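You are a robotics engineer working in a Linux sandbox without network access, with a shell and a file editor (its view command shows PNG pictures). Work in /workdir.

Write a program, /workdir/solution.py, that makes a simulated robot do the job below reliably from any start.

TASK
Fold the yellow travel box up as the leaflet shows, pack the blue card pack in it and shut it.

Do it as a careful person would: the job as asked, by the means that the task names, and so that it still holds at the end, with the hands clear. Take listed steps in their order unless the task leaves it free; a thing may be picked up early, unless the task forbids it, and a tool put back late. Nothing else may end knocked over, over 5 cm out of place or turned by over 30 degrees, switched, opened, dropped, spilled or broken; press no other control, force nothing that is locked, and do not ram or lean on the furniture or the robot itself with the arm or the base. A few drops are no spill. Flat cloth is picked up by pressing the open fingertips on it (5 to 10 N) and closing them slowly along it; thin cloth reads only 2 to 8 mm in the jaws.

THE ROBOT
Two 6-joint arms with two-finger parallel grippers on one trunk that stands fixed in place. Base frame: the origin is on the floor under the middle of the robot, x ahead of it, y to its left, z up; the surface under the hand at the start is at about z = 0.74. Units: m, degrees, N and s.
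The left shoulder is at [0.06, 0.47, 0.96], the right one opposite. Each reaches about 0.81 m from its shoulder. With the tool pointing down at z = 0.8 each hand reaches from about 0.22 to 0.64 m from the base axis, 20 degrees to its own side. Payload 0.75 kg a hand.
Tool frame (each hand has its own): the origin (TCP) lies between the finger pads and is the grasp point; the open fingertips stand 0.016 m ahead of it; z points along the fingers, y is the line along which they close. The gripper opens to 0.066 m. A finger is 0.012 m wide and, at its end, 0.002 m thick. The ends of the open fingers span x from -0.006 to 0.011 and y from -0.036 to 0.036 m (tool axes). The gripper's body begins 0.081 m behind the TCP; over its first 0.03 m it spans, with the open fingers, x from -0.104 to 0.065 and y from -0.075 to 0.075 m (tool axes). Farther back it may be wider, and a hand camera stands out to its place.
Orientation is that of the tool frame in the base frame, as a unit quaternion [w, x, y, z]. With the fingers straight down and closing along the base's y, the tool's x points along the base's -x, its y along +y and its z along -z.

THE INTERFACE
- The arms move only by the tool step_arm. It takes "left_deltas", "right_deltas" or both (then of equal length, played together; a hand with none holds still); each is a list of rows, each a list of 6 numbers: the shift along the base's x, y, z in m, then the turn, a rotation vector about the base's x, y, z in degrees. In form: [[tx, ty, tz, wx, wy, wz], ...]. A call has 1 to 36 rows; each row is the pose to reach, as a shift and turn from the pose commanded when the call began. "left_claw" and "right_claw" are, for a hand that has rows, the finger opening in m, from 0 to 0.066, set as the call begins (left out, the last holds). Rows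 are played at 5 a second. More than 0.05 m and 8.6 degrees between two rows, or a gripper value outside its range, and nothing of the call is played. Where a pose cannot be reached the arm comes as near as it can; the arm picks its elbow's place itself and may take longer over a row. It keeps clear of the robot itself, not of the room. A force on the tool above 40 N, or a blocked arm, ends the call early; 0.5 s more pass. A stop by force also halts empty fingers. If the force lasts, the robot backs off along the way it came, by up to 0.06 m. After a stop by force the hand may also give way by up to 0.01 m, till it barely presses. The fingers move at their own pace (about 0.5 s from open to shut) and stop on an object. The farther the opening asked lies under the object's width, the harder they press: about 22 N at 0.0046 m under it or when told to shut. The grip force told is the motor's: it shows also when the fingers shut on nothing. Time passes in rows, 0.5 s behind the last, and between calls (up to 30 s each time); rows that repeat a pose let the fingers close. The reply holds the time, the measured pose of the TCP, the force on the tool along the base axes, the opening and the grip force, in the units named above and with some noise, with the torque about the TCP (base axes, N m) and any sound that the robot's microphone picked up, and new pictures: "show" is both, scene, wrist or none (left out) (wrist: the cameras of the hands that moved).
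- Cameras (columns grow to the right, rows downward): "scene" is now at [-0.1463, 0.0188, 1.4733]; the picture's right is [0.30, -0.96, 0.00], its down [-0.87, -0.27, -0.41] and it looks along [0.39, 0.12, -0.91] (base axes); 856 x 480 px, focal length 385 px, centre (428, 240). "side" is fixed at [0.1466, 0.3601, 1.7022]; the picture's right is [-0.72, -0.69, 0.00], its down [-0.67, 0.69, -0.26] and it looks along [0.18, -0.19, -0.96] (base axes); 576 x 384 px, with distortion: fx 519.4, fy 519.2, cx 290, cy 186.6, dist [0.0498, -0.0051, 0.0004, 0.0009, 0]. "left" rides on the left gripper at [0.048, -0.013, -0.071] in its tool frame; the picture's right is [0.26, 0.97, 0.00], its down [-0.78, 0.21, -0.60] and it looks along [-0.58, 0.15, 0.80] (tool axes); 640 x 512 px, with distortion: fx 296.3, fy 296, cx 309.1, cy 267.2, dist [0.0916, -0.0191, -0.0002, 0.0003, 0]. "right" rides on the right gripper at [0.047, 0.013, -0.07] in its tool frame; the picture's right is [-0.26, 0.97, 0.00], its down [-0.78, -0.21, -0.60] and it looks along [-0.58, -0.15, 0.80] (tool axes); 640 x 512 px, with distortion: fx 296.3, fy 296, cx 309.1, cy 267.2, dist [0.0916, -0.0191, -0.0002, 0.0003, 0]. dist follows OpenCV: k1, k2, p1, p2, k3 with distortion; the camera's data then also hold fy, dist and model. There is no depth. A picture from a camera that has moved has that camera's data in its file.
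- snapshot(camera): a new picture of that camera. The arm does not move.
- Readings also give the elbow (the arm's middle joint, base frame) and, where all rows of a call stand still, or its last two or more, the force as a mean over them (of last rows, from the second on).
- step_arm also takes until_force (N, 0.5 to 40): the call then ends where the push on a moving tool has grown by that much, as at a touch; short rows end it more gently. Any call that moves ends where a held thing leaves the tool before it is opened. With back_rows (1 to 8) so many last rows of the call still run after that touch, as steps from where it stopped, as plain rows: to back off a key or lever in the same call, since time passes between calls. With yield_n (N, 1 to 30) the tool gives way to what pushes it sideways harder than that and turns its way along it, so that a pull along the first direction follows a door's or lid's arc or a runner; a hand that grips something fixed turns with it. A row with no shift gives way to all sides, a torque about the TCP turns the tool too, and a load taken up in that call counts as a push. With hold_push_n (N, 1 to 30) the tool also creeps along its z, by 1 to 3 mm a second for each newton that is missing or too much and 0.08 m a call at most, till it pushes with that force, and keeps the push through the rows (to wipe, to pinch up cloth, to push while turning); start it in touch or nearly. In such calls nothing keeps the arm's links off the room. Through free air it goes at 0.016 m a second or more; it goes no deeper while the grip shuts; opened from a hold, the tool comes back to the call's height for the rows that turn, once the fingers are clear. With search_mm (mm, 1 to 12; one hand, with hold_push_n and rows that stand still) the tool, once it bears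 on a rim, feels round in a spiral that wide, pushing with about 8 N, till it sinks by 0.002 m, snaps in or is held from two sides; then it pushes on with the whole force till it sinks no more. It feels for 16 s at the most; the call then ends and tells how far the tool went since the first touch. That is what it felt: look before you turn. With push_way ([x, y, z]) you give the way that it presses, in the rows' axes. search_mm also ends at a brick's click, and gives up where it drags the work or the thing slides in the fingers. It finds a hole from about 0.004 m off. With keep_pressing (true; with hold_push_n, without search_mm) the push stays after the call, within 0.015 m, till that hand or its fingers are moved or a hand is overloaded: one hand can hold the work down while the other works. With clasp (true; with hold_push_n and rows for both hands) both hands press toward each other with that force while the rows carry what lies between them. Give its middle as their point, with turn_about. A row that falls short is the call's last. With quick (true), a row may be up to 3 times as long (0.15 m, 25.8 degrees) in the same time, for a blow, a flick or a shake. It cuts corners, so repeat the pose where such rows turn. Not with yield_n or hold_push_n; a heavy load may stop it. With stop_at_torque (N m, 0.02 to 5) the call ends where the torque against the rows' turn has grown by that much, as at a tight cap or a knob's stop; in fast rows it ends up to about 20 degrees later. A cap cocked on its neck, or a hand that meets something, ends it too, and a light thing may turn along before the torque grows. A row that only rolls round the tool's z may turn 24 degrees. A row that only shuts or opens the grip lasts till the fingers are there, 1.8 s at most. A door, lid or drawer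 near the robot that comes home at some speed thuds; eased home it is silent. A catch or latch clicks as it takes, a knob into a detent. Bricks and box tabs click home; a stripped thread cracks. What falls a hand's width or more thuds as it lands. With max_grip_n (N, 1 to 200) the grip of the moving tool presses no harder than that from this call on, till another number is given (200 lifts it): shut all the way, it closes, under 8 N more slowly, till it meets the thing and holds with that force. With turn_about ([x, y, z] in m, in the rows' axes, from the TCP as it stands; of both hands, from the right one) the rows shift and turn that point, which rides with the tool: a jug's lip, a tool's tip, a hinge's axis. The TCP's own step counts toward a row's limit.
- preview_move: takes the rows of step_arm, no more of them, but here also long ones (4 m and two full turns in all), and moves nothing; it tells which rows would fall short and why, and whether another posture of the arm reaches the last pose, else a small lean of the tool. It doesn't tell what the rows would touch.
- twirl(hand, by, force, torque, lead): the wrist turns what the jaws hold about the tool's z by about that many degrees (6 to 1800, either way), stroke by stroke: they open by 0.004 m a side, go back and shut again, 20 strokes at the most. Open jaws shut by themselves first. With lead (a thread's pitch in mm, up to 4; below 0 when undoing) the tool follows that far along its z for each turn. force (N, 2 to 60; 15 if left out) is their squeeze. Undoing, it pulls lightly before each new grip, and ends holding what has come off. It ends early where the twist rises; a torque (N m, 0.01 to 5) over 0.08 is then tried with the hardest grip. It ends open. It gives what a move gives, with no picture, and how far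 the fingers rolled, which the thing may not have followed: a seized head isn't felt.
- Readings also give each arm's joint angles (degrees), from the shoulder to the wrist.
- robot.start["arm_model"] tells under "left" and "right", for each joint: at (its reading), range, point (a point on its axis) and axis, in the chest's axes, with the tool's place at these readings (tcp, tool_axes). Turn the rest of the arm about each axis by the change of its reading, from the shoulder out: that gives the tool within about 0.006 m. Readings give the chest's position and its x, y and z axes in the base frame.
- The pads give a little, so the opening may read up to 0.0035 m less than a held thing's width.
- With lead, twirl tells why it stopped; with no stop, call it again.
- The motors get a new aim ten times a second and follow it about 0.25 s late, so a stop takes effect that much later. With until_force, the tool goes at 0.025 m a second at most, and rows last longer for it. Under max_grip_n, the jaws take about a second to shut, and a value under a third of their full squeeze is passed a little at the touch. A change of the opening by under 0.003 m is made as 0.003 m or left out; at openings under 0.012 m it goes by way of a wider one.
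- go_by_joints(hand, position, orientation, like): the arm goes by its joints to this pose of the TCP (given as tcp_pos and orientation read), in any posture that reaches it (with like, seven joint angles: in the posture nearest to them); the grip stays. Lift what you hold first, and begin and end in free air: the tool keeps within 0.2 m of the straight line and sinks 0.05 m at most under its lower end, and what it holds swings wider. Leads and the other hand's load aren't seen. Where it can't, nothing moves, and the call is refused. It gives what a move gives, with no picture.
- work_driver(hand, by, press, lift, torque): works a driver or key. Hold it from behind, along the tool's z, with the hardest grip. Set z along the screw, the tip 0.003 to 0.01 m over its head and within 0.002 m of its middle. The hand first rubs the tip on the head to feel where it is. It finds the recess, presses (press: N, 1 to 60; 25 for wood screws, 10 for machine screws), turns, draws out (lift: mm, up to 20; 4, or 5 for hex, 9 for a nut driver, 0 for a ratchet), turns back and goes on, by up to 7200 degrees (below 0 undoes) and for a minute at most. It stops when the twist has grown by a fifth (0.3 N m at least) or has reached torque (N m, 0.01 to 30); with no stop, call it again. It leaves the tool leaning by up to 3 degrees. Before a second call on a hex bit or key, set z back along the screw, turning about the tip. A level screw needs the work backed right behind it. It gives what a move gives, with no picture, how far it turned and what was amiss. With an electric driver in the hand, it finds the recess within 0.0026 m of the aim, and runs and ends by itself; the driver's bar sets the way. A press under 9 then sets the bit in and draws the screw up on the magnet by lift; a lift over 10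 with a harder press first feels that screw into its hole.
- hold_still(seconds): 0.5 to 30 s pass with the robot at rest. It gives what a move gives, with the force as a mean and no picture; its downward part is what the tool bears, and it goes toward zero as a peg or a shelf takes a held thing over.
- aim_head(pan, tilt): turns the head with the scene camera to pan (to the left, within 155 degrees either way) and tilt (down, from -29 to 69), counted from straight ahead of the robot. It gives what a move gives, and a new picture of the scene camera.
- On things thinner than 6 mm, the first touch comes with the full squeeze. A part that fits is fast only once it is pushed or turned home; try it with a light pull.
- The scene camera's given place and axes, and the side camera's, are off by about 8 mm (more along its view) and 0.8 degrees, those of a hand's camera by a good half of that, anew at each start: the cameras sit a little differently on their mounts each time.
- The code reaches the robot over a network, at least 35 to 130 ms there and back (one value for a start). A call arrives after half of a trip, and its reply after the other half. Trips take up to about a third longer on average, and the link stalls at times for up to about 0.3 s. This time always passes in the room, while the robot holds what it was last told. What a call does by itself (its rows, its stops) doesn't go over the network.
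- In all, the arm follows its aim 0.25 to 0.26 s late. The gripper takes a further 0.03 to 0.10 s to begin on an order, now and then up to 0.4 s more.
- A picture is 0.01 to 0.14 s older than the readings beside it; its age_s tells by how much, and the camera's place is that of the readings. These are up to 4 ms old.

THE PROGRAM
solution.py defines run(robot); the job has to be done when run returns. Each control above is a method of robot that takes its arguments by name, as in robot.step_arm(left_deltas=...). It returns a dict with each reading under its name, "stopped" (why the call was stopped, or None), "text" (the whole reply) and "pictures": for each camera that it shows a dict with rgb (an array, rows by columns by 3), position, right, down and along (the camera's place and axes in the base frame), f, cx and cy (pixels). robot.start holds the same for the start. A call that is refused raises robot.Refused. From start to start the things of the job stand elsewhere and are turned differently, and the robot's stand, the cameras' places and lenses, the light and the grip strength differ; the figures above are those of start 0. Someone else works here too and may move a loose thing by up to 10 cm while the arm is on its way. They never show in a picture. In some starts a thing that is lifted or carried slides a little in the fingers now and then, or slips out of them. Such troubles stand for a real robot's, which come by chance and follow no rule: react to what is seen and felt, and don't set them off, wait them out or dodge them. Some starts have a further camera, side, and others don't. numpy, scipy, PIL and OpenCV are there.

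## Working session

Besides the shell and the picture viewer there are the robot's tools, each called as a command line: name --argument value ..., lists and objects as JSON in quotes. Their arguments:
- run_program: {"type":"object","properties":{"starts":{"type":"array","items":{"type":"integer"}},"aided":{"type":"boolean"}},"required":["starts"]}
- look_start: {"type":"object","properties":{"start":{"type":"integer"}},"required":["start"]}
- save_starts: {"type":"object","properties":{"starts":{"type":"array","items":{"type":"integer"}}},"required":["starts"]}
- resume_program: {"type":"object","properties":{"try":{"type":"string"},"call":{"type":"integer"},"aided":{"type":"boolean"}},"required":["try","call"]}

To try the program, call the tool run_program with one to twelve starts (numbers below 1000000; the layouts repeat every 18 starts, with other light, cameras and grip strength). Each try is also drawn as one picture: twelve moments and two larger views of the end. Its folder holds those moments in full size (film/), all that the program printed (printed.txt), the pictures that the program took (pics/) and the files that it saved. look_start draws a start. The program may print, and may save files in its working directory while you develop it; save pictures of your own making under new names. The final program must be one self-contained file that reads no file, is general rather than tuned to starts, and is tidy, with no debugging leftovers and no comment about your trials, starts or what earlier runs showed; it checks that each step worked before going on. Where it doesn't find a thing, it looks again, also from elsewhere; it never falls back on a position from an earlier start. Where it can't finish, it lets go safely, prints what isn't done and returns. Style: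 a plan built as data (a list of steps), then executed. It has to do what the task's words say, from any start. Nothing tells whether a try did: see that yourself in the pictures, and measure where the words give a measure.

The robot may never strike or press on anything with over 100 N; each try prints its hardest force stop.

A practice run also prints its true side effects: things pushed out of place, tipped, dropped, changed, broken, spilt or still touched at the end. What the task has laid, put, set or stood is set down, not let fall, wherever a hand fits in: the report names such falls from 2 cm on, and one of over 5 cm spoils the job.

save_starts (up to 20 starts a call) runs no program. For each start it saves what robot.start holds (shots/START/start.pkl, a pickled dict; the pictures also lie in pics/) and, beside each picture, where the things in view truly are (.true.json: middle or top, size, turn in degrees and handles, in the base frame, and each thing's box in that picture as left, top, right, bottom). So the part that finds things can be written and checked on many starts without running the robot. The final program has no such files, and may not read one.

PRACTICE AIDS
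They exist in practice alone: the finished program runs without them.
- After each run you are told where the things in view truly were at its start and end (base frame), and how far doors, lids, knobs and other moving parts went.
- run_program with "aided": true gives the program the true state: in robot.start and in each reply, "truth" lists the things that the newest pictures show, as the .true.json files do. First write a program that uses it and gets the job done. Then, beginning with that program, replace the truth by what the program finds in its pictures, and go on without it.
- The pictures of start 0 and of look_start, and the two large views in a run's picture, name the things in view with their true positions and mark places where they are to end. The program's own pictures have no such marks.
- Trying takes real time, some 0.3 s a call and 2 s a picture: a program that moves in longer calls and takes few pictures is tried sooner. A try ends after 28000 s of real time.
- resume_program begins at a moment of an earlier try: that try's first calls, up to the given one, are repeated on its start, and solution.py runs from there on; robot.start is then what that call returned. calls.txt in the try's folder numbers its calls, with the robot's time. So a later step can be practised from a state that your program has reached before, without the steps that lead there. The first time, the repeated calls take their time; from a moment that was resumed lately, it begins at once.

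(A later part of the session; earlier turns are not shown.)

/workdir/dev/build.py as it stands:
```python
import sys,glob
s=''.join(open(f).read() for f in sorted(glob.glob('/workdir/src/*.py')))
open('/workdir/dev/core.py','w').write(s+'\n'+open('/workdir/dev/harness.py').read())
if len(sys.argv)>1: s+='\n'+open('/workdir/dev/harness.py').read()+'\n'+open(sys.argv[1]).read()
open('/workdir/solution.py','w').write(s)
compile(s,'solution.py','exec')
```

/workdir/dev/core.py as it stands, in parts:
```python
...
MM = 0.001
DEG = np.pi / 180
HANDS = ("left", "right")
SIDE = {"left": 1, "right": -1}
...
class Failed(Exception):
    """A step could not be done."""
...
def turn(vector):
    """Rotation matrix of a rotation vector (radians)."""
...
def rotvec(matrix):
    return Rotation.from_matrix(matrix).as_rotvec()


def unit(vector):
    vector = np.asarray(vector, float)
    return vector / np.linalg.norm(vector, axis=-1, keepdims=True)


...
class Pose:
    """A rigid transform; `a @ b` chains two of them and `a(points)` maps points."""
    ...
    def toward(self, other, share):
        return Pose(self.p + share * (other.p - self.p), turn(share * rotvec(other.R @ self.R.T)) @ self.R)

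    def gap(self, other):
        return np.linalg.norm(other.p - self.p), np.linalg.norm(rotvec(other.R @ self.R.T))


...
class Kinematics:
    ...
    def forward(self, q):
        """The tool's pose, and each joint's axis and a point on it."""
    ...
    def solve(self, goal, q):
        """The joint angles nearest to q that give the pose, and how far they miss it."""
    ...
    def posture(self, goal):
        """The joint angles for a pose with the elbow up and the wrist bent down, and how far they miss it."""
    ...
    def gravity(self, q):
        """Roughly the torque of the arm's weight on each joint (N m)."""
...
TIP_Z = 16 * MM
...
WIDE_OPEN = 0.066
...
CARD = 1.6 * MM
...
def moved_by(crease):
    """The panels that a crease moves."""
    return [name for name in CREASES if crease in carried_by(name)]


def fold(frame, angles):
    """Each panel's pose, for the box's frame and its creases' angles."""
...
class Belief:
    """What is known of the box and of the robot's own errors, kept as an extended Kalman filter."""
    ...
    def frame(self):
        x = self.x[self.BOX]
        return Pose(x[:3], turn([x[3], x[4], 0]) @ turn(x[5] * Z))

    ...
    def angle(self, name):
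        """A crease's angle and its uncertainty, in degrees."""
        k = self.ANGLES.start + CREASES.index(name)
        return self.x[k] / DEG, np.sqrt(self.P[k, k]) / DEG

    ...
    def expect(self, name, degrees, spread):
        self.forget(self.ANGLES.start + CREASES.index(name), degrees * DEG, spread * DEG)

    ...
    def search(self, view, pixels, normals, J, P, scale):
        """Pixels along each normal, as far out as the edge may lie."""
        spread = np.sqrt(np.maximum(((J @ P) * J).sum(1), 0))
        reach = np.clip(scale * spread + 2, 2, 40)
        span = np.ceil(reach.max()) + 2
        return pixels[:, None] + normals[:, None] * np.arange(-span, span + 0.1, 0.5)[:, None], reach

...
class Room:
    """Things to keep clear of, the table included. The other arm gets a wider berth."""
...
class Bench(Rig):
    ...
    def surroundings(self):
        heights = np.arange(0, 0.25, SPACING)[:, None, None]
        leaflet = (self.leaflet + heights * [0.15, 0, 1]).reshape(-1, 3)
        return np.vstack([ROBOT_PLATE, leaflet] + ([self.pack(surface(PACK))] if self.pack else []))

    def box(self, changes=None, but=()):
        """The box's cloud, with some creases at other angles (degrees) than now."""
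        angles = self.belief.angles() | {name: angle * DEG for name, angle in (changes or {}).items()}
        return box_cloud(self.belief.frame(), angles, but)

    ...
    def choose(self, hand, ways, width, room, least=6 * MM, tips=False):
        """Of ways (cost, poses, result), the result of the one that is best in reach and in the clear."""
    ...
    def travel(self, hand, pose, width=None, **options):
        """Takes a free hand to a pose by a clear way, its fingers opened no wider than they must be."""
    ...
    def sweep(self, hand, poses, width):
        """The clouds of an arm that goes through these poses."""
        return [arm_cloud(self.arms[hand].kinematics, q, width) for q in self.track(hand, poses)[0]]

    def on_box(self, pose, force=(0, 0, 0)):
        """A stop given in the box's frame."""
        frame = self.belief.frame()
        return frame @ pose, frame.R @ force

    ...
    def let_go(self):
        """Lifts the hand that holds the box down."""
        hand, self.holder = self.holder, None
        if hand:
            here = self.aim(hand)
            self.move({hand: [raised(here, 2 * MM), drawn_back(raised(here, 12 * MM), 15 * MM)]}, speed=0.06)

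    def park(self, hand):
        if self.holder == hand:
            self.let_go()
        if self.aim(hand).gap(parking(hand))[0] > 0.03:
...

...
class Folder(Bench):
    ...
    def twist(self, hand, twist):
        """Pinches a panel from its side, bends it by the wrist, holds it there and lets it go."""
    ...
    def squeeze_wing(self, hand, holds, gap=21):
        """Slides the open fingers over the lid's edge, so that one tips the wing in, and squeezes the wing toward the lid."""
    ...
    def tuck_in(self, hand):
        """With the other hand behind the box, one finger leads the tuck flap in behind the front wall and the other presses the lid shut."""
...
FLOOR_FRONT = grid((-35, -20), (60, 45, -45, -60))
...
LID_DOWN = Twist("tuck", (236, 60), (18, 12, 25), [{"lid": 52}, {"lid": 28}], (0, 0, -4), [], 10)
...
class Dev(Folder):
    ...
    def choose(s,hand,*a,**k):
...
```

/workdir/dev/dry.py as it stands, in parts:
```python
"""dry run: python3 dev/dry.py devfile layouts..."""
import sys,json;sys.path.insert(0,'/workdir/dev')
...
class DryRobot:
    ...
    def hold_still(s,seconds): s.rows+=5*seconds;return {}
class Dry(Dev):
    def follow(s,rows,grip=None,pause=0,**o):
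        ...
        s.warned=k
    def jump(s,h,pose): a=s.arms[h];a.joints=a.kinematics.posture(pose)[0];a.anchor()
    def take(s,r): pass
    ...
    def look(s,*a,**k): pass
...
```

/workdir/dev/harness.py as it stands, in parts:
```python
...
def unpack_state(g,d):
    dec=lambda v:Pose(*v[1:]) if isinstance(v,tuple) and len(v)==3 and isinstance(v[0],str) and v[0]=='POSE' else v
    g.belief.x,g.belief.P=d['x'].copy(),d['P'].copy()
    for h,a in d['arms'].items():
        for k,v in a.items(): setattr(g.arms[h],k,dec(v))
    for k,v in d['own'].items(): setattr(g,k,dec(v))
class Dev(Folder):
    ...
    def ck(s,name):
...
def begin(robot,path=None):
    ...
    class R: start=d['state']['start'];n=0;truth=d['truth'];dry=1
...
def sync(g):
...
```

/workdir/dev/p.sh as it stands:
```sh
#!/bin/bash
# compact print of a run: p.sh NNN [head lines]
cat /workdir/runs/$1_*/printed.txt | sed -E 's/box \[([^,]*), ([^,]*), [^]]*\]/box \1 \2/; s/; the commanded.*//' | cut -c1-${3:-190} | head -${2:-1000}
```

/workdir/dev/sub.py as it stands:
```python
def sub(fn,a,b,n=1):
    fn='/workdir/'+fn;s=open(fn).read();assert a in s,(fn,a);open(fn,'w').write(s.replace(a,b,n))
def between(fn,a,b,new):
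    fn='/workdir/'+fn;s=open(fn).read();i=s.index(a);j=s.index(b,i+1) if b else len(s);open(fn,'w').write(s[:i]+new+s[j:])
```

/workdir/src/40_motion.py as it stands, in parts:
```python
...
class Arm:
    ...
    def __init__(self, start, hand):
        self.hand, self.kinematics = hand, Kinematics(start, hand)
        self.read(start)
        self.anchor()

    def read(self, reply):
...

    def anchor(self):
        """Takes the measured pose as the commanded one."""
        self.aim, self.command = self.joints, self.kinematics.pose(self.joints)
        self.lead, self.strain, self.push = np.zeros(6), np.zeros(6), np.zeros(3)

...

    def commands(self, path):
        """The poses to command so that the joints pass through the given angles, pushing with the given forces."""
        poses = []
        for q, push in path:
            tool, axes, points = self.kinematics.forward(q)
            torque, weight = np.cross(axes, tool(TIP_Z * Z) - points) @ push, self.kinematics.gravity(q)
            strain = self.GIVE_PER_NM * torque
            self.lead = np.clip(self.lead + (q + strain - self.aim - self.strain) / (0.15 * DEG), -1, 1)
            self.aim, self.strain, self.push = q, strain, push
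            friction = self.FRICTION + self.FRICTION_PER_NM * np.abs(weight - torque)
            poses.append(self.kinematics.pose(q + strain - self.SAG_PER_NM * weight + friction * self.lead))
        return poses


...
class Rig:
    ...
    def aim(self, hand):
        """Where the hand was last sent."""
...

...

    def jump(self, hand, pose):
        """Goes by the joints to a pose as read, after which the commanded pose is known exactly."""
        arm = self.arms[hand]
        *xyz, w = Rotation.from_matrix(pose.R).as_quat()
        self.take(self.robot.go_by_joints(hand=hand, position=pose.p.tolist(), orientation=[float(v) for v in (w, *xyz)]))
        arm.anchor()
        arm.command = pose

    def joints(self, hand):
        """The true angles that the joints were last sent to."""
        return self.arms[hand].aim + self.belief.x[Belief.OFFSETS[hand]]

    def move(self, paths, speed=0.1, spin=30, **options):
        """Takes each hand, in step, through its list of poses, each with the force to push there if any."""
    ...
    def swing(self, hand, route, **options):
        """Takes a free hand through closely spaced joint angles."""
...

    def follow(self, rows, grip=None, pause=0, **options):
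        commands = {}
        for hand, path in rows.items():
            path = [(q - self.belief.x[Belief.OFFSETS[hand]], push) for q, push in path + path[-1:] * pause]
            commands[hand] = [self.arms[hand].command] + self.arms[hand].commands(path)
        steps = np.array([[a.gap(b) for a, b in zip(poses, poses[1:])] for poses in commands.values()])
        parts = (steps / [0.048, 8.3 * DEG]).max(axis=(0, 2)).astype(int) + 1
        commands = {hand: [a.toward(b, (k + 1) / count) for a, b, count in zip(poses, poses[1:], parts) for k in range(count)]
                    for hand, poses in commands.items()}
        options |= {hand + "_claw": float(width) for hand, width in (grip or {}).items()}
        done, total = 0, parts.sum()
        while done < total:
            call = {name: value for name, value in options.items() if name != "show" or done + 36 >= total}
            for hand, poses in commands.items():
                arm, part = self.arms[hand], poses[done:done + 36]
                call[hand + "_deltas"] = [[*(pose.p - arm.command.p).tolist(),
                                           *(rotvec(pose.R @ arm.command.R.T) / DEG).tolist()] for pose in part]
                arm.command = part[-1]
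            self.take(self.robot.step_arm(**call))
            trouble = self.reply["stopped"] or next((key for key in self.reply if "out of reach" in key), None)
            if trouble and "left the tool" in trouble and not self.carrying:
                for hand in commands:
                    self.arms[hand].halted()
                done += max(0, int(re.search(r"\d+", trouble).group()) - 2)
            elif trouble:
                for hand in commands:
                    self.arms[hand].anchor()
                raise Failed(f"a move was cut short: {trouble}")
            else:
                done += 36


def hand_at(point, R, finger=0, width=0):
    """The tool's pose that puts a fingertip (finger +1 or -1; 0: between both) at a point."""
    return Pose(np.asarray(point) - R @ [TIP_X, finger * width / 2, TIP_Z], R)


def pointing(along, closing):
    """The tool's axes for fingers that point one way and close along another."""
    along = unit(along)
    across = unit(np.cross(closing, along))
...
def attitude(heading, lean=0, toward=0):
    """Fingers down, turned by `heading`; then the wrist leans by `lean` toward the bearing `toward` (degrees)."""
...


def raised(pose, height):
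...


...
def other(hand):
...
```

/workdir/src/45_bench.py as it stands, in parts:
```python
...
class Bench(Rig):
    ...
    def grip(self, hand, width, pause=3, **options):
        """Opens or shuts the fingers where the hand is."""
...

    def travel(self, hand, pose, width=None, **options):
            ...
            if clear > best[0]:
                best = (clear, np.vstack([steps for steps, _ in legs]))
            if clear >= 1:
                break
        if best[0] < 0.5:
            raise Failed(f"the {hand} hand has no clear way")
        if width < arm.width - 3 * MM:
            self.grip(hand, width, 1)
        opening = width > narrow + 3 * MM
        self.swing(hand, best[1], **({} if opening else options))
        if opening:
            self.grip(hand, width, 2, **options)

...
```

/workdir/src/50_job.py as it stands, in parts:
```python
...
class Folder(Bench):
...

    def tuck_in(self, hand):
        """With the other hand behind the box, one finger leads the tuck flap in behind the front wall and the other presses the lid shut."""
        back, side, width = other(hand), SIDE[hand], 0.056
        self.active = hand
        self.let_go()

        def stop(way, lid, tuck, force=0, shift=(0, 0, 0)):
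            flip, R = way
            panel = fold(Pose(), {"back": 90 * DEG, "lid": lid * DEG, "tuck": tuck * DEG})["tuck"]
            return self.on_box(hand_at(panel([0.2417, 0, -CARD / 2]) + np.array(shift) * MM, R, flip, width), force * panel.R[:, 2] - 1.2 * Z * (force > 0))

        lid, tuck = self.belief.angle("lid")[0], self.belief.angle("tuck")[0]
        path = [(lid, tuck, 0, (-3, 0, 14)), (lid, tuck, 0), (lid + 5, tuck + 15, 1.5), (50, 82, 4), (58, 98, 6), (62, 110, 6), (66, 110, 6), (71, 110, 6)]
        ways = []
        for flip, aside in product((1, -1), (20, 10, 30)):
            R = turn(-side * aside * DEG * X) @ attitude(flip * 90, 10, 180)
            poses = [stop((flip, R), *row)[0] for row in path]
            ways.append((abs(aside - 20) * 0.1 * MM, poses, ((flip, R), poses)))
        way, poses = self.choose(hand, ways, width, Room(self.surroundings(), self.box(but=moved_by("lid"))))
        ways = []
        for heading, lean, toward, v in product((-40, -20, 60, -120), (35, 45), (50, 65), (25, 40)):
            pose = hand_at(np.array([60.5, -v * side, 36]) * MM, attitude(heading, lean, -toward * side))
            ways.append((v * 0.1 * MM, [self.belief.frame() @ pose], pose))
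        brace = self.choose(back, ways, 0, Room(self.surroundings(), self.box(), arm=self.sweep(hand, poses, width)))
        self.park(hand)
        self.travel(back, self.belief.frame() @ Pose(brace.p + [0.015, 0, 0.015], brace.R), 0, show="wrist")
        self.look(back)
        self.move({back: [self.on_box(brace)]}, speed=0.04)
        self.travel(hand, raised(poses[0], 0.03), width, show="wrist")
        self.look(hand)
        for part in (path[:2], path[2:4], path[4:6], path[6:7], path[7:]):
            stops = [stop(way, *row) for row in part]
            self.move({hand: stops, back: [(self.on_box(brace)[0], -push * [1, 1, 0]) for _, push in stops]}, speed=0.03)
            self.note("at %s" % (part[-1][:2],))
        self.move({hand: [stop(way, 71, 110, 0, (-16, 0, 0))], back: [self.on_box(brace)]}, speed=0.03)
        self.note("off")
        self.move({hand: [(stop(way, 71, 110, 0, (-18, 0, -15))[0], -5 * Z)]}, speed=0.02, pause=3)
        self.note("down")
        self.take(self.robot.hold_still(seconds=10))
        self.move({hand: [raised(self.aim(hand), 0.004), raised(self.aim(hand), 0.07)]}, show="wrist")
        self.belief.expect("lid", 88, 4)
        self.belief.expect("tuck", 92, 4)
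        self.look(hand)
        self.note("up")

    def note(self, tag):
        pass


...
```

```bash
cd /workdir && python3 - <<'EOF'
import sys;sys.path.insert(0,'dev')
from sub import *
f='src/40_motion.py'
s=open(f).read()
a=s.index('    def follow(self, rows');b=s.index('def hand_at(')
s=s[:a]+'''    def follow(self, rows, grip=None, pause=0, **options):
        """Plays rows of joint angles and pushes. Where only a flap has slipped from the fingers, it goes on."""
        commands = {}
        for hand, path in rows.items():
            path = [(q - self.belief.x[Belief.OFFSETS[hand]], push) for q, push in path + path[-1:] * pause]
            commands[hand] = self.arms[hand].commands(path)
        options |= {hand + "_claw": float(width) for hand, width in (grip or {}).items()}
        while left := len(next(iter(commands.values()))):
            commands = in_short_rows({hand: [self.arms[hand].command] + poses for hand, poses in commands.items()})
            left, before = len(next(iter(commands.values()))), {hand: arm.command for hand, arm in self.arms.items()}
            call = {name: value for name, value in options.items() if name != "show" or left <= 36}
            for hand, poses in commands.items():
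                call[hand + "_deltas"] = [[*(pose.p - before[hand].p).tolist(), *(rotvec(pose.R @ before[hand].R.T) / DEG).tolist()]
                                          for pose in poses[:36]]
                self.arms[hand].command = poses[:36][-1]
            self.take(self.robot.step_arm(**call))
            trouble, done = self.reply["stopped"] or next((key for key in self.reply if "out of reach" in key), None), 36
            if trouble:
                for arm in self.arms.values():
                    arm.halted()
                if self.carrying or "left the tool" not in trouble:
                    self.give_up_moving()
                    raise Failed(f"a move was cut short: {trouble}")
                done = max(0, int(re.search(r"\\d+", trouble).group()) - 2)
                commands = {hand: commands.get(hand, [before[hand]] * left) for hand in HANDS}
            commands = {hand: poses[done:] for hand, poses in commands.items()}

    def give_up_moving(self):
        for arm in self.arms.values():
            arm.rest()


def in_short_rows(commands):
    """Each hand's poses after its first, with more put between those that lie too far apart for one row."""
    steps = np.array([[a.gap(b) for a, b in zip(poses, poses[1:])] for poses in commands.values()])
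    parts = (steps / [0.048, 8.3 * DEG]).max(axis=(0, 2)).astype(int) + 1
    return {hand: [a.toward(b, (k + 1) / count) for a, b, count in zip(poses, poses[1:], parts) for k in range(count)]
            for hand, poses in commands.items()}


'''+s[b:]
s=s.replace('while left := len(next(iter(commands.values()))):','while any(commands.values()):')
a=s.index('    def anchor(self):');b=s.index('    def commands(self, path)')
s=s[:a]+'''    def rest(self):
        """Takes the measured joints as the aim."""
        self.aim, self.lead, self.strain, self.push = self.joints, np.zeros(6), np.zeros(6), np.zeros(3)

    def halted(self):
        """The robot has stopped the arm and holds it where it is, so its commanded pose is known only roughly."""
        self.command = self.kinematics.pose(self.joints - self.SAG_PER_NM * self.kinematics.gravity(self.joints))
        self.adrift = True

'''+s[b:]
s=s.replace('''        self.read(start)
        self.anchor()''','''        self.read(start)
        self.rest()
        self.halted()''')
a=s.index('    def jump(self');b=s.index('    def joints(self, hand)')
s=s[:a]+'''    def jump(self, hand, pose, **options):
        """Goes by the joints to a pose as read, after which the commanded pose is known exactly."""
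        arm = self.arms[hand]
        *xyz, w = Rotation.from_matrix(pose.R).as_quat()
        self.take(self.robot.go_by_joints(hand=hand, position=pose.p.tolist(), orientation=[float(v) for v in (w, *xyz)], **options))
        arm.rest()
        arm.command, arm.adrift = pose, False

'''+s[b:]
open(f,'w').write(s)
sub('src/45_bench.py','''        opening = width > narrow + 3 * MM
        self.swing(hand, best[1], **({} if opening else options))
        if opening:
            self.grip(hand, width, 2, **options)''','''        more = arm.adrift or width > narrow + 3 * MM
        self.swing(hand, best[1], **({} if more else options))
        if arm.adrift:
            self.jump(hand, arm.command, like=self.reply[hand + "_joint angles"])
        if more:
            self.move({hand: [pose]}, grip={hand: width}, pause=2, **options)''')
sub('dev/dry.py',"def jump(s,h,pose): a=s.arms[h];a.joints=a.kinematics.posture(pose)[0];a.anchor()","def jump(s,h,pose,**k): a=s.arms[h];a.joints=a.kinematics.posture(pose)[0];a.rest();a.adrift=False")
sub('dev/harness.py',"        for k,v in a.items(): setattr(g.arms[h],k,dec(v))\n    for k,v in d['own']","        g.arms[h].adrift=False\n        for k,v in a.items(): setattr(g.arms[h],k,dec(v))\n    for k,v in d['own']")
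EOF
cat > dev/f5.py <<'EOF'
def run(robot):
    g=begin(robot,'054_start10/ck_near.pkl');sync(g)
    g.squeeze_wing('left',FLOOR_FRONT);sync(g)
    g.squeeze_wing('right',FLOOR_FRONT);sync(g);g.ck('squeezed')
    g.twist('right',LID_DOWN);sync(g);g.ck('lowered')
    g.tuck_in('right');sync(g);g.ck('shut')
EOF
python3 dev/build.py dev/f5.py && CK=1 python3 dev/dry.py dev/f5.py 10
```

```text
== layout 10
  chose left clear 25 cost 0.0 ease 28 (15, 1)
  chose right clear 15 cost 3.4 ease 18 tip [-20. -45.   1.] lean 0 to -180 cube -90 
  chose right clear 25 cost 0.0 ease 26 (15, 1)
  chose left clear 15 cost 3.4 ease 27 tip [-20.  45.   1.] lean 0 to -180 cube 90 
  chose right clear 24 cost 1.0 ease 24 along [-0.21  0.98  0.  ] x [ 0.98  0.21 -0.  ]
  chose right clear 25 cost 0.0 ease 26 (1, array([[-0.  , -0.98,  0.17],
       [-0.94,  0.06,  0.34],
       [-0.34, -0.16, -0.93]]))
  chose left clear 19 cost 4.0 ease 14 tip [60. 40. 36.] lean 45 to 50 cube 140
   calls 49 robot time 161 cpu 9
```

resume_program --try "054_start10" --call 428 --aided true

```text
start 10: the program ran to its end; ended at 1187 s after 86 calls; force stops 0; side effects: travel box flap is still touched; picture: runs/055_start10/film.png
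truly, at the start (base frame, m): yellow travel box middle [0.398, 0.168, 0.741], turned -76.0 degrees; blue card pack middle [0.419, -0.208, 0.752], turned -86.0 degrees; yellow travel box inside top [0.402, 0.169, 0.742], turned -76.0 degrees; yellow travel box left outer wall middle [0.37, 0.279, 0.741], turned to -0.0 degrees (shut 90.0, open 0.0); yellow travel box left front ear middle [0.295, 0.258, 0.741], turned to -0.0 degrees (shut 90.0, open 0.0); yellow travel box left wall top middle [0.364, 0.304, 0.741], turned to 0.0 degrees (shut 90.0, open 0.0); yellow travel box left inner wall middle [0.357, 0.329, 0.741], turned to 0.0 degrees (shut 90.0, open 0.0); yellow travel box front wall middle [0.322, 0.149, 0.741], turned to 0.0 degrees (shut 90.0, open 0.0); yellow travel box left back ear middle [0.446, 0.297, 0.741], turned to 0.0 degrees (shut 90.0, open 0.0); yellow travel box back wall middle [0.475, 0.188, 0.741], turned to -0.0 degrees (shut 90.0, open 0.0); yellow travel box right front ear middle [0.351, 0.04, 0.741], turned to -0.0 degrees (shut 90.0, open 0.0); yellow travel box left lid wing middle [0.529, 0.305, 0.741], turned to 0.0 degrees (shut 90.0, open 0.0); yellow travel box right inner wall middle [0.439, 0.008, 0.741], turned to 0.0 degrees (shut 90.0, open 0.0); yellow travel box right wall top middle [0.433, 0.033, 0.741], turned to 0.0 degrees (shut 90.0, open 0.0); yellow travel box right outer wall middle [0.427, 0.058, 0.741], turned to 0.0 degrees (shut 90.0, open 0.0); yellow travel box lid middle [0.551, 0.208, 0.741], turned to -0.0 degrees (shut 90.0, open 0.0)
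truly, at the end (base frame, m): yellow travel box middle [0.309, 0.03, 0.741], turned -85.0 degrees; blue card pack middle [0.304, 0.025, 0.754], turned -84.0 degrees; yellow travel box inside top [0.313, 0.03, 0.742], turned -85.0 degrees; yellow travel box tuck flap middle [0.303, 0.029, 0.886], turned to 76.3 degrees (shut 90.0, open 0.0); yellow travel box lid middle [0.344, 0.033, 0.839], turned to 22.2 degrees (shut 90.0, open 0.0); yellow travel box back wall middle [0.365, 0.035, 0.765], turned to 90.2 degrees (shut 90.0, open 0.0); yellow travel box right lid wing middle [0.334, -0.052, 0.835], turned to 86.1 degrees (shut 90.0, open 0.0); yellow travel box left lid wing middle [0.32, 0.114, 0.835], turned to 88.5 degrees (shut 90.0, open 0.0); yellow travel box right wall top middle [0.317, -0.058, 0.788], turned to 90.3 degrees (shut 90.0, open 0.0); yellow travel box front wall middle [0.253, 0.025, 0.764], turned to 89.8 degrees (shut 90.0, open 0.0); yellow travel box left wall top middle [0.302, 0.119, 0.788], turned to 88.5 degrees (shut 90.0, open 0.0); yellow travel box right inner wall middle [0.316, -0.056, 0.765], turned to 88.8 degrees (shut 90.0, open 0.0); yellow travel box right outer wall middle [0.317, -0.061, 0.765], turned to 89.4 degrees (shut 90.0, open 0.0); yellow travel box left inner wall middle [0.302, 0.116, 0.765], turned to 90.6 degrees (shut 90.0, open 0.0); yellow travel box left front ear middle [0.27, 0.116, 0.763], turned to 89.5 degrees (shut 90.0, open 0.0); travel box leaflet middle [0.769, 0.149, 0.873], turned -81.0 degrees
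truly, parts that move: yellow travel box left outer wall turns from 90 (shut) to 0 (open) degrees: -0 at the start, -0 to 90.6 on the way, 89.4 at the end; yellow travel box left front ear turns from 90 (shut) to 0 (open) degrees: -0 at the start, -0 to 90.1 on the way, 89.5 at the end; yellow travel box left wall top turns from 90 (shut) to 0 (open) degrees: 0 at the start, 0 to 88.6 on the way, 88.5 at the end; yellow travel box left inner wall turns from 90 (shut) to 0 (open) degrees: 0 at the start, 0 to 90.6 on the way, 90.6 at the end; yellow travel box front wall turns from 90 (shut) to 0 (open) degrees: 0 at the start, 0 to 89.8 on the way, 89.8 at the end; yellow travel box left back ear turns from 90 (shut) to 0 (open) degrees: 0 at the start, 0 to 89.5 on the way, 89.5 at the end; yellow travel box back wall turns from 90 (shut) to 0 (open) degrees: -0 at the start, -0 to 91.6 on the way, 90.2 at the end; yellow travel box right front ear turns from 90 (shut) to 0 (open) degrees: -0 at the start, -0 to 89.5 on the way, 89.5 at the end
 bel 354 36 1 seen 201 0.80
[13] rest: tip [ -35.3 -133.7  132.9] f [ 1.  1. -3.] w 40 box [0.358, 0.027, 0.741] 0 t0 back=91 front=90 lfe=90 li=91 lo=89 lt=88 lw=88 lid=31 ri=89 ro=89 rt=90 rw=86 tf=43 | bel 356 36 1 seen 256 0.75
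   truth: box [0.358, 0.027, 0.741] 0 t0 back=91 front=90 lfe=90 li=91 lo=89 lt=88 lw=88 lid=31 ri=89 ro=89 rt=90 rw=86 tf=43
CK lowered call 490
  chose right clear 25 cost 0.0 ease 27 (1, array([[-0.  , -0.98,  0.17],
       [-0.94,  0.06,  0.34],
       [-0.34, -0.16, -0.93]]))
  chose left clear 21 cost 2.5 ease 14 tip [60. 25. 36.] lean 45 to 50 cube 140
[14] at (np.float64(31.4), np.float64(43.1)): tip [-29.2  -4.8 148. ] f [0. 1. 1.] w 56 box [0.357, 0.027, 0.741] 0 t0 back=91 front=90 lbe=90 li=91 lo=89 lt=88 lw=88 lid=32 ri=89 ro=89 rt=90 rw=86 tf=45 | bel 357 34 1 seen 70 0.80
[15] at (50, 82): tip [-50.3  -7.   93.5] f [-2. -0.  4.] w 56 box [0.355, 0.026, 0.741] 2 t0 back=91 front=90 lbe=90 li=91 lo=89 lt=88 lw=88 lid=54 ri=89 ro=89 rt=90 rw=87 tf=90 | bel 357 34 1 seen 70 0.80
[16] at (62, 110): tip [-27.7 -11.8  67.9] f [-3. -4. -0.] w 56 box [0.347, 0.022, 0.741] 11 t0 back=91 front=90 lbe=90 li=91 lo=89 lt=88 lw=88 lid=35 ri=89 ro=89 rt=90 rw=86 tf=129 | bel 357 34 1 seen 70 0.80
[17] at (66, 110): tip [-24.7 -11.2  65.3] f [1. 0. 4.] w 56 box [0.346, 0.022, 0.741] 12 t0 back=91 front=90 lbe=90 li=91 lo=89 lt=88 lw=88 lid=30 ri=89 ro=89 rt=90 rw=86 tf=121 | bel 357 34 1 seen 70 0.80
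[18] at (71, 110): tip [-23.4 -10.7  60.1] f [1. 1. 6.] w 56 box [0.346, 0.022, 0.741] 11 t0 back=91 front=90 lbe=90 li=91 lo=89 lt=88 lw=88 lid=32 ri=89 ro=89 rt=90 rw=86 tf=126 | bel 357 34 1 seen 70 0.80
[19] off: tip [-57.7  -3.3  60.1] f [3. 2. 2.] w 57 box [0.311, 0.031, 0.741] 11 t0 back=91 front=90 lbe=90 li=91 lo=89 lt=88 lw=88 lid=31 ri=89 ro=89 rt=90 rw=86 tf=126 | bel 357 34 1 seen 70 0.80
[20] down: tip [-55.5  -2.5  49.8] f [ 2.  1. 13.] w 57 box [0.311, 0.031, 0.741] 11 t0 back=92 front=90 lbe=90 li=91 lo=89 lt=88 lw=88 lid=38 ri=89 ro=89 rt=90 rw=86 tf=136 | bel 357 34 1 seen 70 0.80
  KEY 511 stopped in row 6 (right hand) the held thing left the tool; the commanded pose is now the measured one
[21] up: tip [-106.    -1.1  103.6] f [-1. -0. -2.] w 56 box [0.309, 0.03, 0.741] 5 t0 back=90 front=90 lfe=90 li=91 lt=88 lw=88 lid=22 ri=89 ro=89 rt=90 rw=86 tf=76 | bel 395 41 7 seen 24 0.24
   truth: box [0.309, 0.03, 0.741] 5 t0 back=90 front=90 lfe=90 li=91 lt=88 lw=88 lid=22 ri=89 ro=89 rt=90 rw=86 tf=76
CK shut call 514
```

```bash
cd /workdir && dev/p.sh 055 30 230 | grep -v chose
```

```text
   truth: box 0.355 0.025 -1 t0 front=90 lfe=90 li=90 lo=89 lt=89 lw=44 lid=-22 rbe=90 ri=89 ro=89 rt=90 rw=45 tf=48
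[0] in 90: tip [ 82.7  90.8 106.9] f [ 3.  0. -3.] w 32 box 0.355 0.025 -1 t0 back=90 front=90 lbe=90 li=90 lo=89 lt=89 lw=82 lid=-20 ri=89 ro=89 rt=90 rw=45 tf=48 | bel 355 31 -0 seen 116 0.75
[1] in 62: tip [ 79.4  60.5 109.1] f [-3.  3.  2.] w 32 box 0.355 0.025 -1 t0 back=90 front=90 lbe=90 li=90 lo=89 lt=89 lw=128 lid=-21 ri=89 ro=89 rt=90 rw=45 tf=48 | bel 355 31 -0 seen 116 0.75
[2] in 46: tip [ 80.9  48.8 108.4] f [-3.  2.  2.] w 32 box 0.355 0.025 -1 t0 back=90 front=90 lbe=90 li=90 lo=89 lt=89 lw=126 lid=-22 ri=89 ro=89 rt=90 rw=45 tf=48 | bel 355 31 -0 seen 116 0.75
  KEY 442 stopped in row 4 (left hand) the held thing left the tool
[3] squeezed: tip [ 77.9  44.9 107.7] f [-2. -1.  2.] w 20 box 0.354 0.029 0 t0 back=90 front=90 lbe=90 li=91 lo=89 lt=89 lw=150 lid=-21 ri=89 ro=89 rt=90 rw=45 tf=48 | bel 355 31 -0 seen 116 0.75
[4] wing 87: tip [ 91.8 146.9 104.4] f [ 3. -2. -3.] w 56 box 0.354 0.029 0 t0 back=90 front=90 li=91 lo=89 lt=89 lw=89 lid=-21 ri=89 ro=89 rt=90 rw=45 tf=48 | bel 354 34 1 seen 199 0.79
   truth: box 0.354 0.029 0 t0 back=90 front=90 li=91 lo=89 lt=89 lw=89 lid=-21 ri=89 ro=89 rt=90 rw=45 tf=48
[5] in 90: tip [ 81.7 -89.8 106.1] f [ 0. -2. -3.] w 32 box 0.354 0.028 0 t0 back=90 front=90 lfe=90 li=91 lo=89 lt=89 lw=89 lid=-19 ri=89 ro=89 rt=90 rw=85 tf=48 | bel 354 36 1 seen 111 0.96
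[6] in 62: tip [ 78.3 -58.9 108.6] f [-3. -2.  1.] w 32 box 0.354 0.028 0 t0 back=90 front=90 lfe=90 li=91 lo=89 lt=89 lw=89 lid=-20 ri=89 ro=89 rt=90 rw=128 tf=48 | bel 354 36 1 seen 111 0.96
[7] in 46: tip [ 80.5 -46.  108.1] f [-3. -3.  1.] w 32 box 0.354 0.028 0 t0 back=90 front=90 lfe=90 li=91 lo=89 lt=89 lw=89 lid=-22 ri=89 ro=89 rt=90 rw=125 tf=48 | bel 354 36 1 seen 111 0.96
[8] squeezed: tip [ 78.5 -45.7 109. ] f [-2. -0.  0.] w 21 box 0.354 0.027 -1 t0 back=90 front=90 lfe=90 li=91 lo=89 lt=89 lw=88 lid=-21 ri=89 ro=89 rt=90 rw=150 tf=48 | bel 354 36 1 seen 111 0.96
[9] wing 87: tip [  90.  -151.7  107.1] f [ 2.  1. -2.] w 56 box 0.354 0.027 -1 t0 back=90 front=90 lfe=90 li=91 lo=89 lt=88 lw=88 lid=-21 ri=89 ro=89 rt=90 rw=86 tf=48 | bel 354 37 0 seen 115 0.84
   truth: box 0.354 0.027 -1 t0 back=90 front=90 lfe=90 li=91 lo=89 lt=88 lw=88 lid=-21 ri=89 ro=89 rt=90 rw=86 tf=48
CK squeezed call 474
[10] pinched: tip [ 86.8 -61.3 165.9] f [-2. -2.  1.] w 1 box 0.354 0.027 0 t0 back=90 front=90 lbe=90 li=91 lo=89 lt=88 lw=88 lid=-21 ri=89 ro=89 rt=90 rw=86 tf=47 | bel 354 36 1 seen 201 0.80
[11] bent: tip [-62.8 -59.  103.2] f [ 0. -1.  2.] w 1 box 0.356 0.028 1 t0 back=92 front=90 lfe=90 li=91 lt=88 lw=88 lid=55 rfe=90 ri=89 ro=89 rt=90 rw=87 tf=42 | bel 354 36 1 seen 201 0.80
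[12] back: tip [-16.6 -60.9 145. ] f [-2. -1. -1.] w 1 box 0.358 0.027 0 t0 back=91 front=90 lfe=90 li=91 lt=88 lw=88 lid=31 rfe=90 ri=89 ro=89 rt=90 rw=86 tf=43 | bel 354 36 1 seen 201 0.80
[13] rest: tip [ -35.3 -133.7  132.9] f [ 1.  1. -3.] w 40 box 0.358 0.027 0 t0 back=91 front=90 lfe=90 li=91 lo=89 lt=88 lw=88 lid=31 ri=89 ro=89 rt=90 rw=86 tf=43 | bel 356 36 1 seen 256 0.75
   truth: box 0.358 0.027 0 t0 back=91 front=90 lfe=90 li=91 lo=89 lt=88 lw=88 lid=31 ri=89 ro=89 rt=90 rw=86 tf=43
CK lowered call 490
       [-0.94,  0.06,  0.34],
       [-0.34, -0.16, -0.93]]))
```

View /workdir/runs/055_start10/sheet.png

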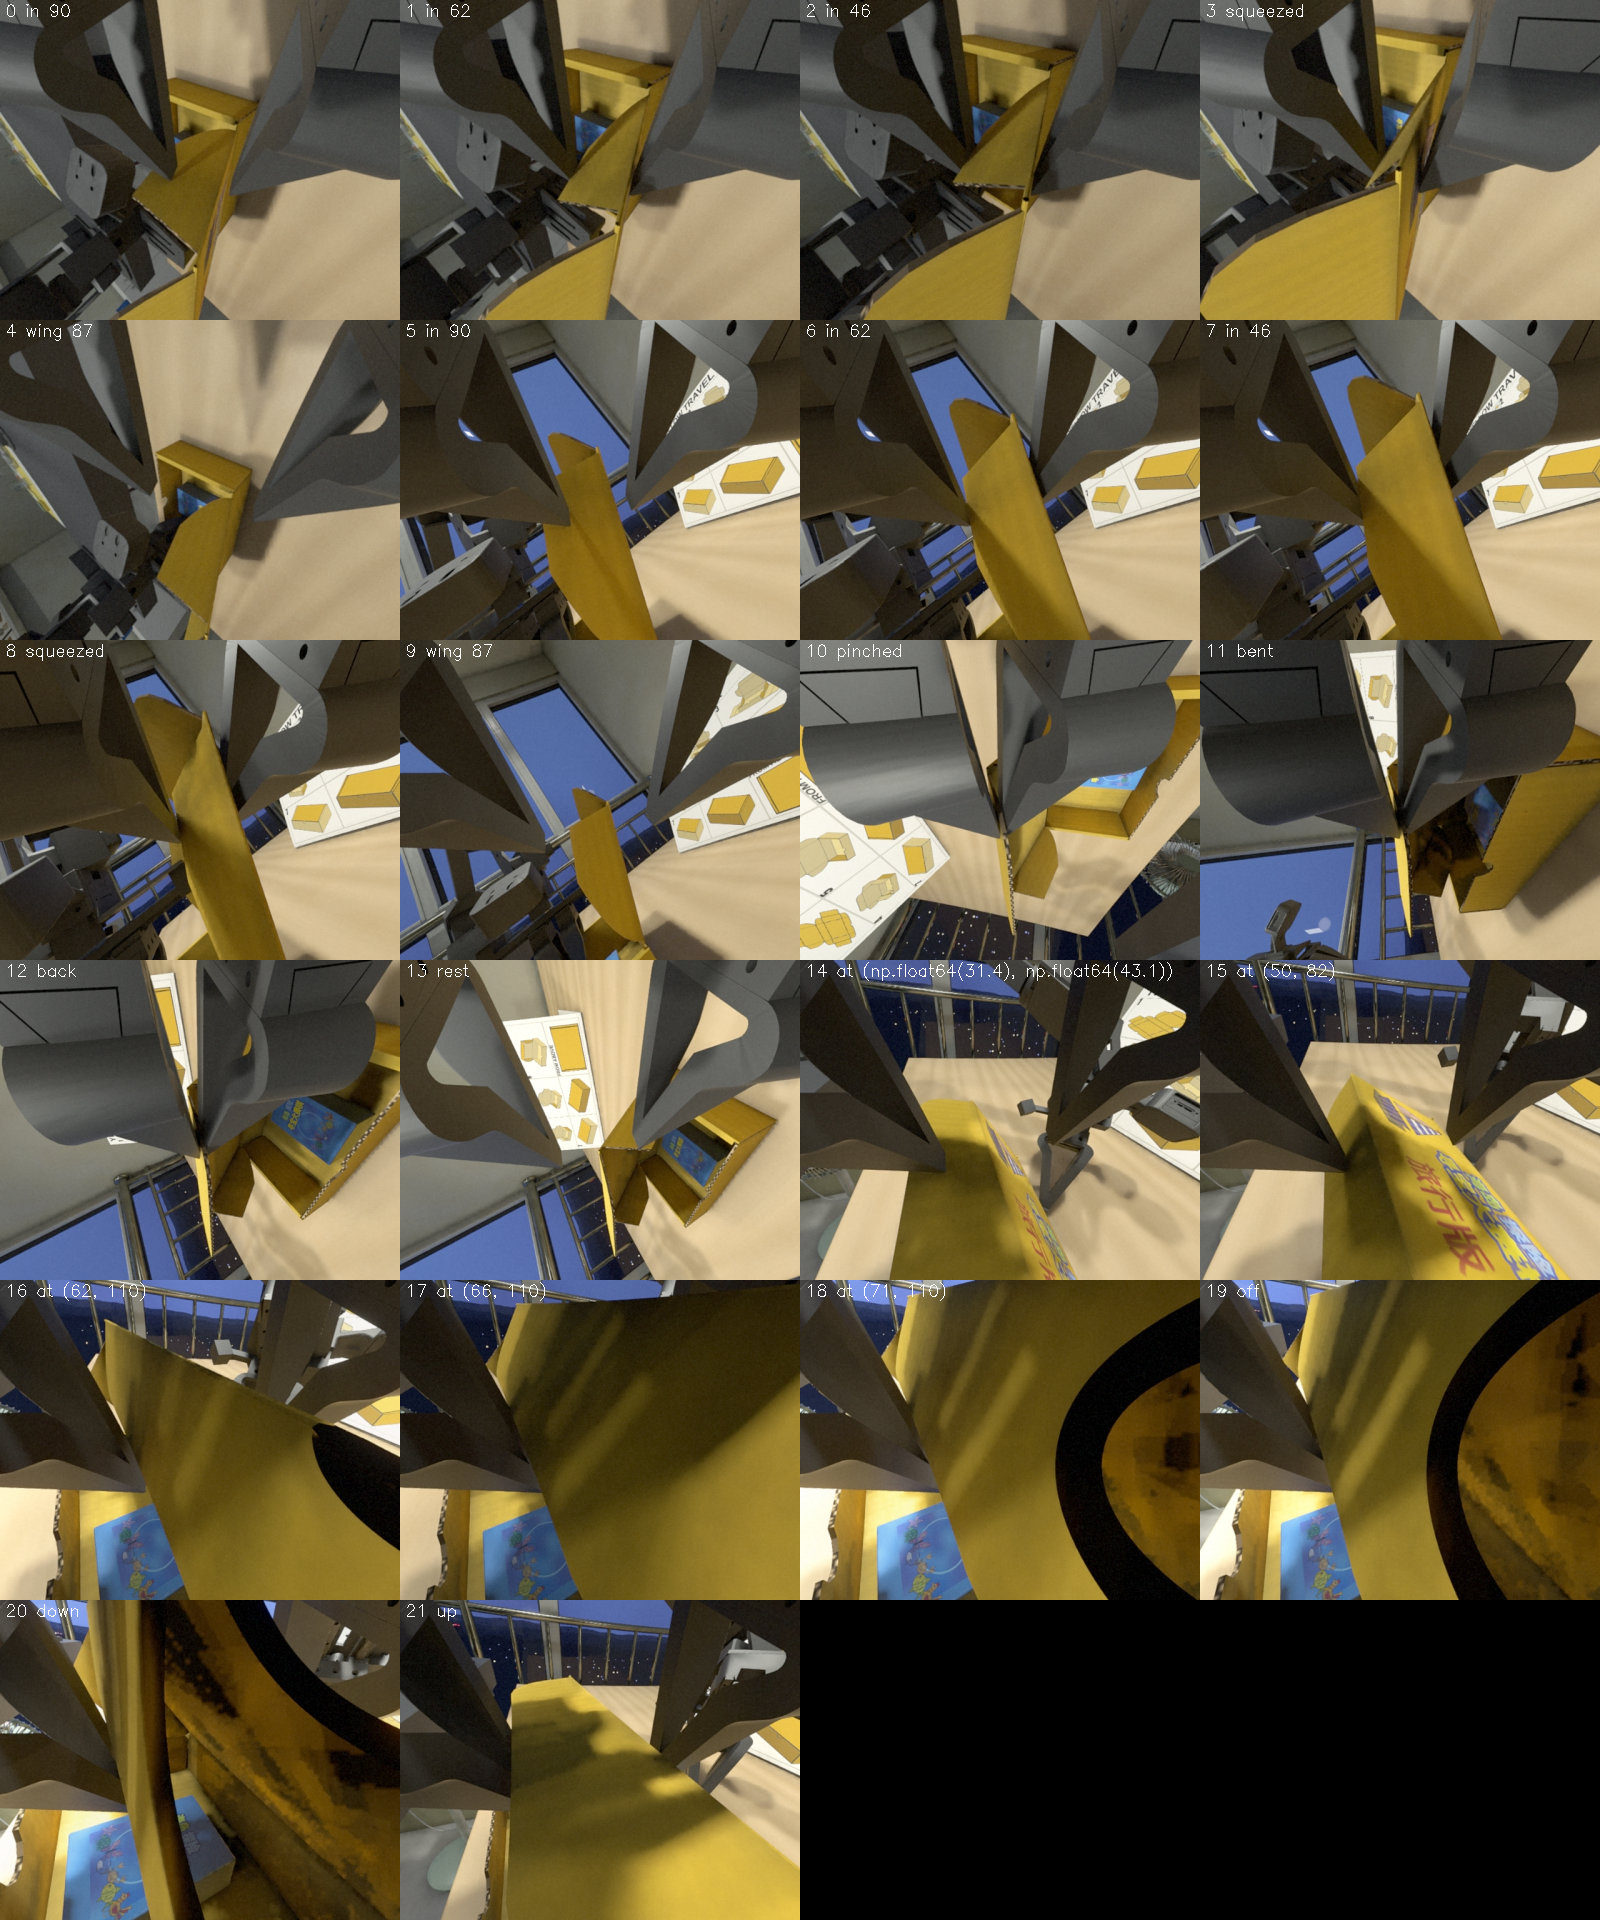

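```bash
cd /workdir && python3 - <<'EOF'
import sys;sys.path.insert(0,'dev')
from sub import *
sub('src/40_motion.py','''    def commands(self, path):''','''    def lacking(self):
        """The further push that would take the fingertips to where they were sent."""
        tool, axes, points = self.kinematics.forward(self.aim)
        levers = np.cross(axes, tool(TIP_Z * Z) - points)
        miss = tool(TIP_Z * Z) - self.kinematics.pose(self.joints)(TIP_Z * Z)
        return np.linalg.solve(levers.T @ (levers * self.GIVE_PER_NM[:, None]), miss)

    def commands(self, path):''')
f='src/50_job.py'
s=open(f).read()
a=s.index('    def tuck_in(self, hand):');b=s.index('    def note(self, tag)')
s=s[:a]+'''    def tuck_in(self, hand):
        """With the other hand behind the box, two fingers astride the lid's front edge lead the tuck flap in and press the lid shut."""
        back, side, width, reach = other(hand), SIDE[hand], 42 * MM, 31 * MM
        self.active = hand
        self.let_go()

        def stop(way, lid, tuck, force=0, opening=width, shift=(0, 0, 0)):
            flip, aside = way
            poses = fold(Pose(), {"back": 90 * DEG, "lid": lid * DEG, "tuck": tuck * DEG})
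            behind = np.sqrt(width ** 2 - (reach * np.sin(tuck * DEG)) ** 2) - reach * np.cos(tuck * DEG)
            front = poses["tuck"]([0.2127 + reach, -10 * MM * side, -CARD / 2])
            rear = poses["lid"]([0.2127 - behind, -10 * MM * side, -CARD / 2 - 1 * MM])
            lean = max(0, np.arcsin(unit(rear - front)[2]) / DEG)
            pose = hand_at(front + np.array(shift) * MM, turn(-side * aside * DEG * X) @ attitude(flip * 90, lean, 180), flip, width)
            pose = pose @ Pose([0, flip * (opening - width) / 2, 0])
            return self.on_box(pose, force * poses["tuck"].R[:, 2] + 1.5 * poses["lid"].R[:, 2] * (force > 0))

        lid, tuck = self.belief.angle("lid")[0], self.belief.angle("tuck")[0]
        path = [(lid, tuck, 0, width, (-3, 0, 14)), (lid, tuck, 0), (lid + 5, tuck + 15, 1), (50, 82, 3), (57, 96, 4), (61, 105, 4), (64, 108, 4), (71, 106, 4)]
        ways = []
        for way in product((1, -1), (10, 20, 0)):
            poses = [stop(way, *row)[0] for row in path]
            ways.append((abs(way[1] - 10) * 0.1 * MM, poses, (way, poses)))
        way, poses = self.choose(hand, ways, WIDE_OPEN, Room(self.surroundings(), self.box(but=moved_by("lid"))))
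        ways = []
        for heading, lean, toward in product((-40, -20, 60, -120), (35, 45), (50, 65)):
            pose = hand_at(np.array([60.5, -10 * side, 36]) * MM, attitude(-heading * side, lean, -toward * side))
            ways.append((0, [self.belief.frame() @ pose], pose))
        brace = self.choose(back, ways, 0, Room(self.surroundings(), self.box(), arm=self.sweep(hand, poses, width)))
        self.park(hand)
        self.travel(back, self.belief.frame() @ Pose(brace.p + [0.015, 0, 0.015], brace.R), 0, show="wrist")
        self.look(back)
        self.move({back: [self.on_box(brace)]}, speed=0.04)
        self.travel(hand, raised(poses[0], 0.03), width, show="wrist")
        self.look(hand)
        self.move({hand: [stop(way, *row) for row in path[:2]]}, speed=0.04)
        more = {each: np.zeros(3) for each in HANDS}
        for part in (path[2:4], path[4:5], path[5:6], path[6:7], path[6:7], path[7:]):
            stops = [stop(way, *row) for row in part]
            self.move({hand: [(pose, push + more[hand]) for pose, push in stops],
                       back: [(self.on_box(brace)[0], more[back] - 0.7 * push * [1, 1, 0]) for _, push in stops]}, speed=0.03)
            for each in HANDS:
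                more[each] = more[each] + 0.7 * self.arms[each].lacking()
            self.note("at %s more %s %s" % (part[-1][:2], more[hand].round(1), more[back].round(1)))
        self.move({hand: [(stop(way, 71, 106, 0, WIDE_OPEN)[0], -2 * Z)], back: [self.on_box(brace)]}, grip={hand: WIDE_OPEN}, pause=1)
        self.note("off")
        self.move({hand: [(stop(way, 71, 106, 0, WIDE_OPEN, (-3, 0, -24))[0], -6 * Z)]}, speed=0.02, pause=3)
        self.note("down")
        self.take(self.robot.hold_still(seconds=15))
        self.move({hand: [raised(self.aim(hand), 0.004), raised(self.aim(hand), 0.07)]}, show="wrist")
        self.belief.expect("lid", 88, 4)
        self.belief.expect("tuck", 92, 4)
        self.look(hand)
        self.note("up")

'''+s[b:]
open(f,'w').write(s)
EOF
cat > dev/f5.py <<'EOF'
def run(robot):
    g=begin(robot,'055_start10/ck_lowered.pkl');sync(g)
    g.tuck_in('right');sync(g);g.ck('shut')
    g.take(g.robot.hold_still(seconds=30));sync(g)
EOF
python3 dev/build.py dev/f5.py && CK=1 python3 dev/dry.py dev/f5.py 10
```

```text
== layout 10
  chose right clear 25 cost 0.0 ease 23 (1, 10)
  chose left clear 18 cost 0.0 ease 12 tip [60. 10. 36.] lean 45 to 50 cube 154
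   WARN call 13 plate right 10
   WARN call 14 plate right 10
   calls 14 robot time 71 cpu 1
```

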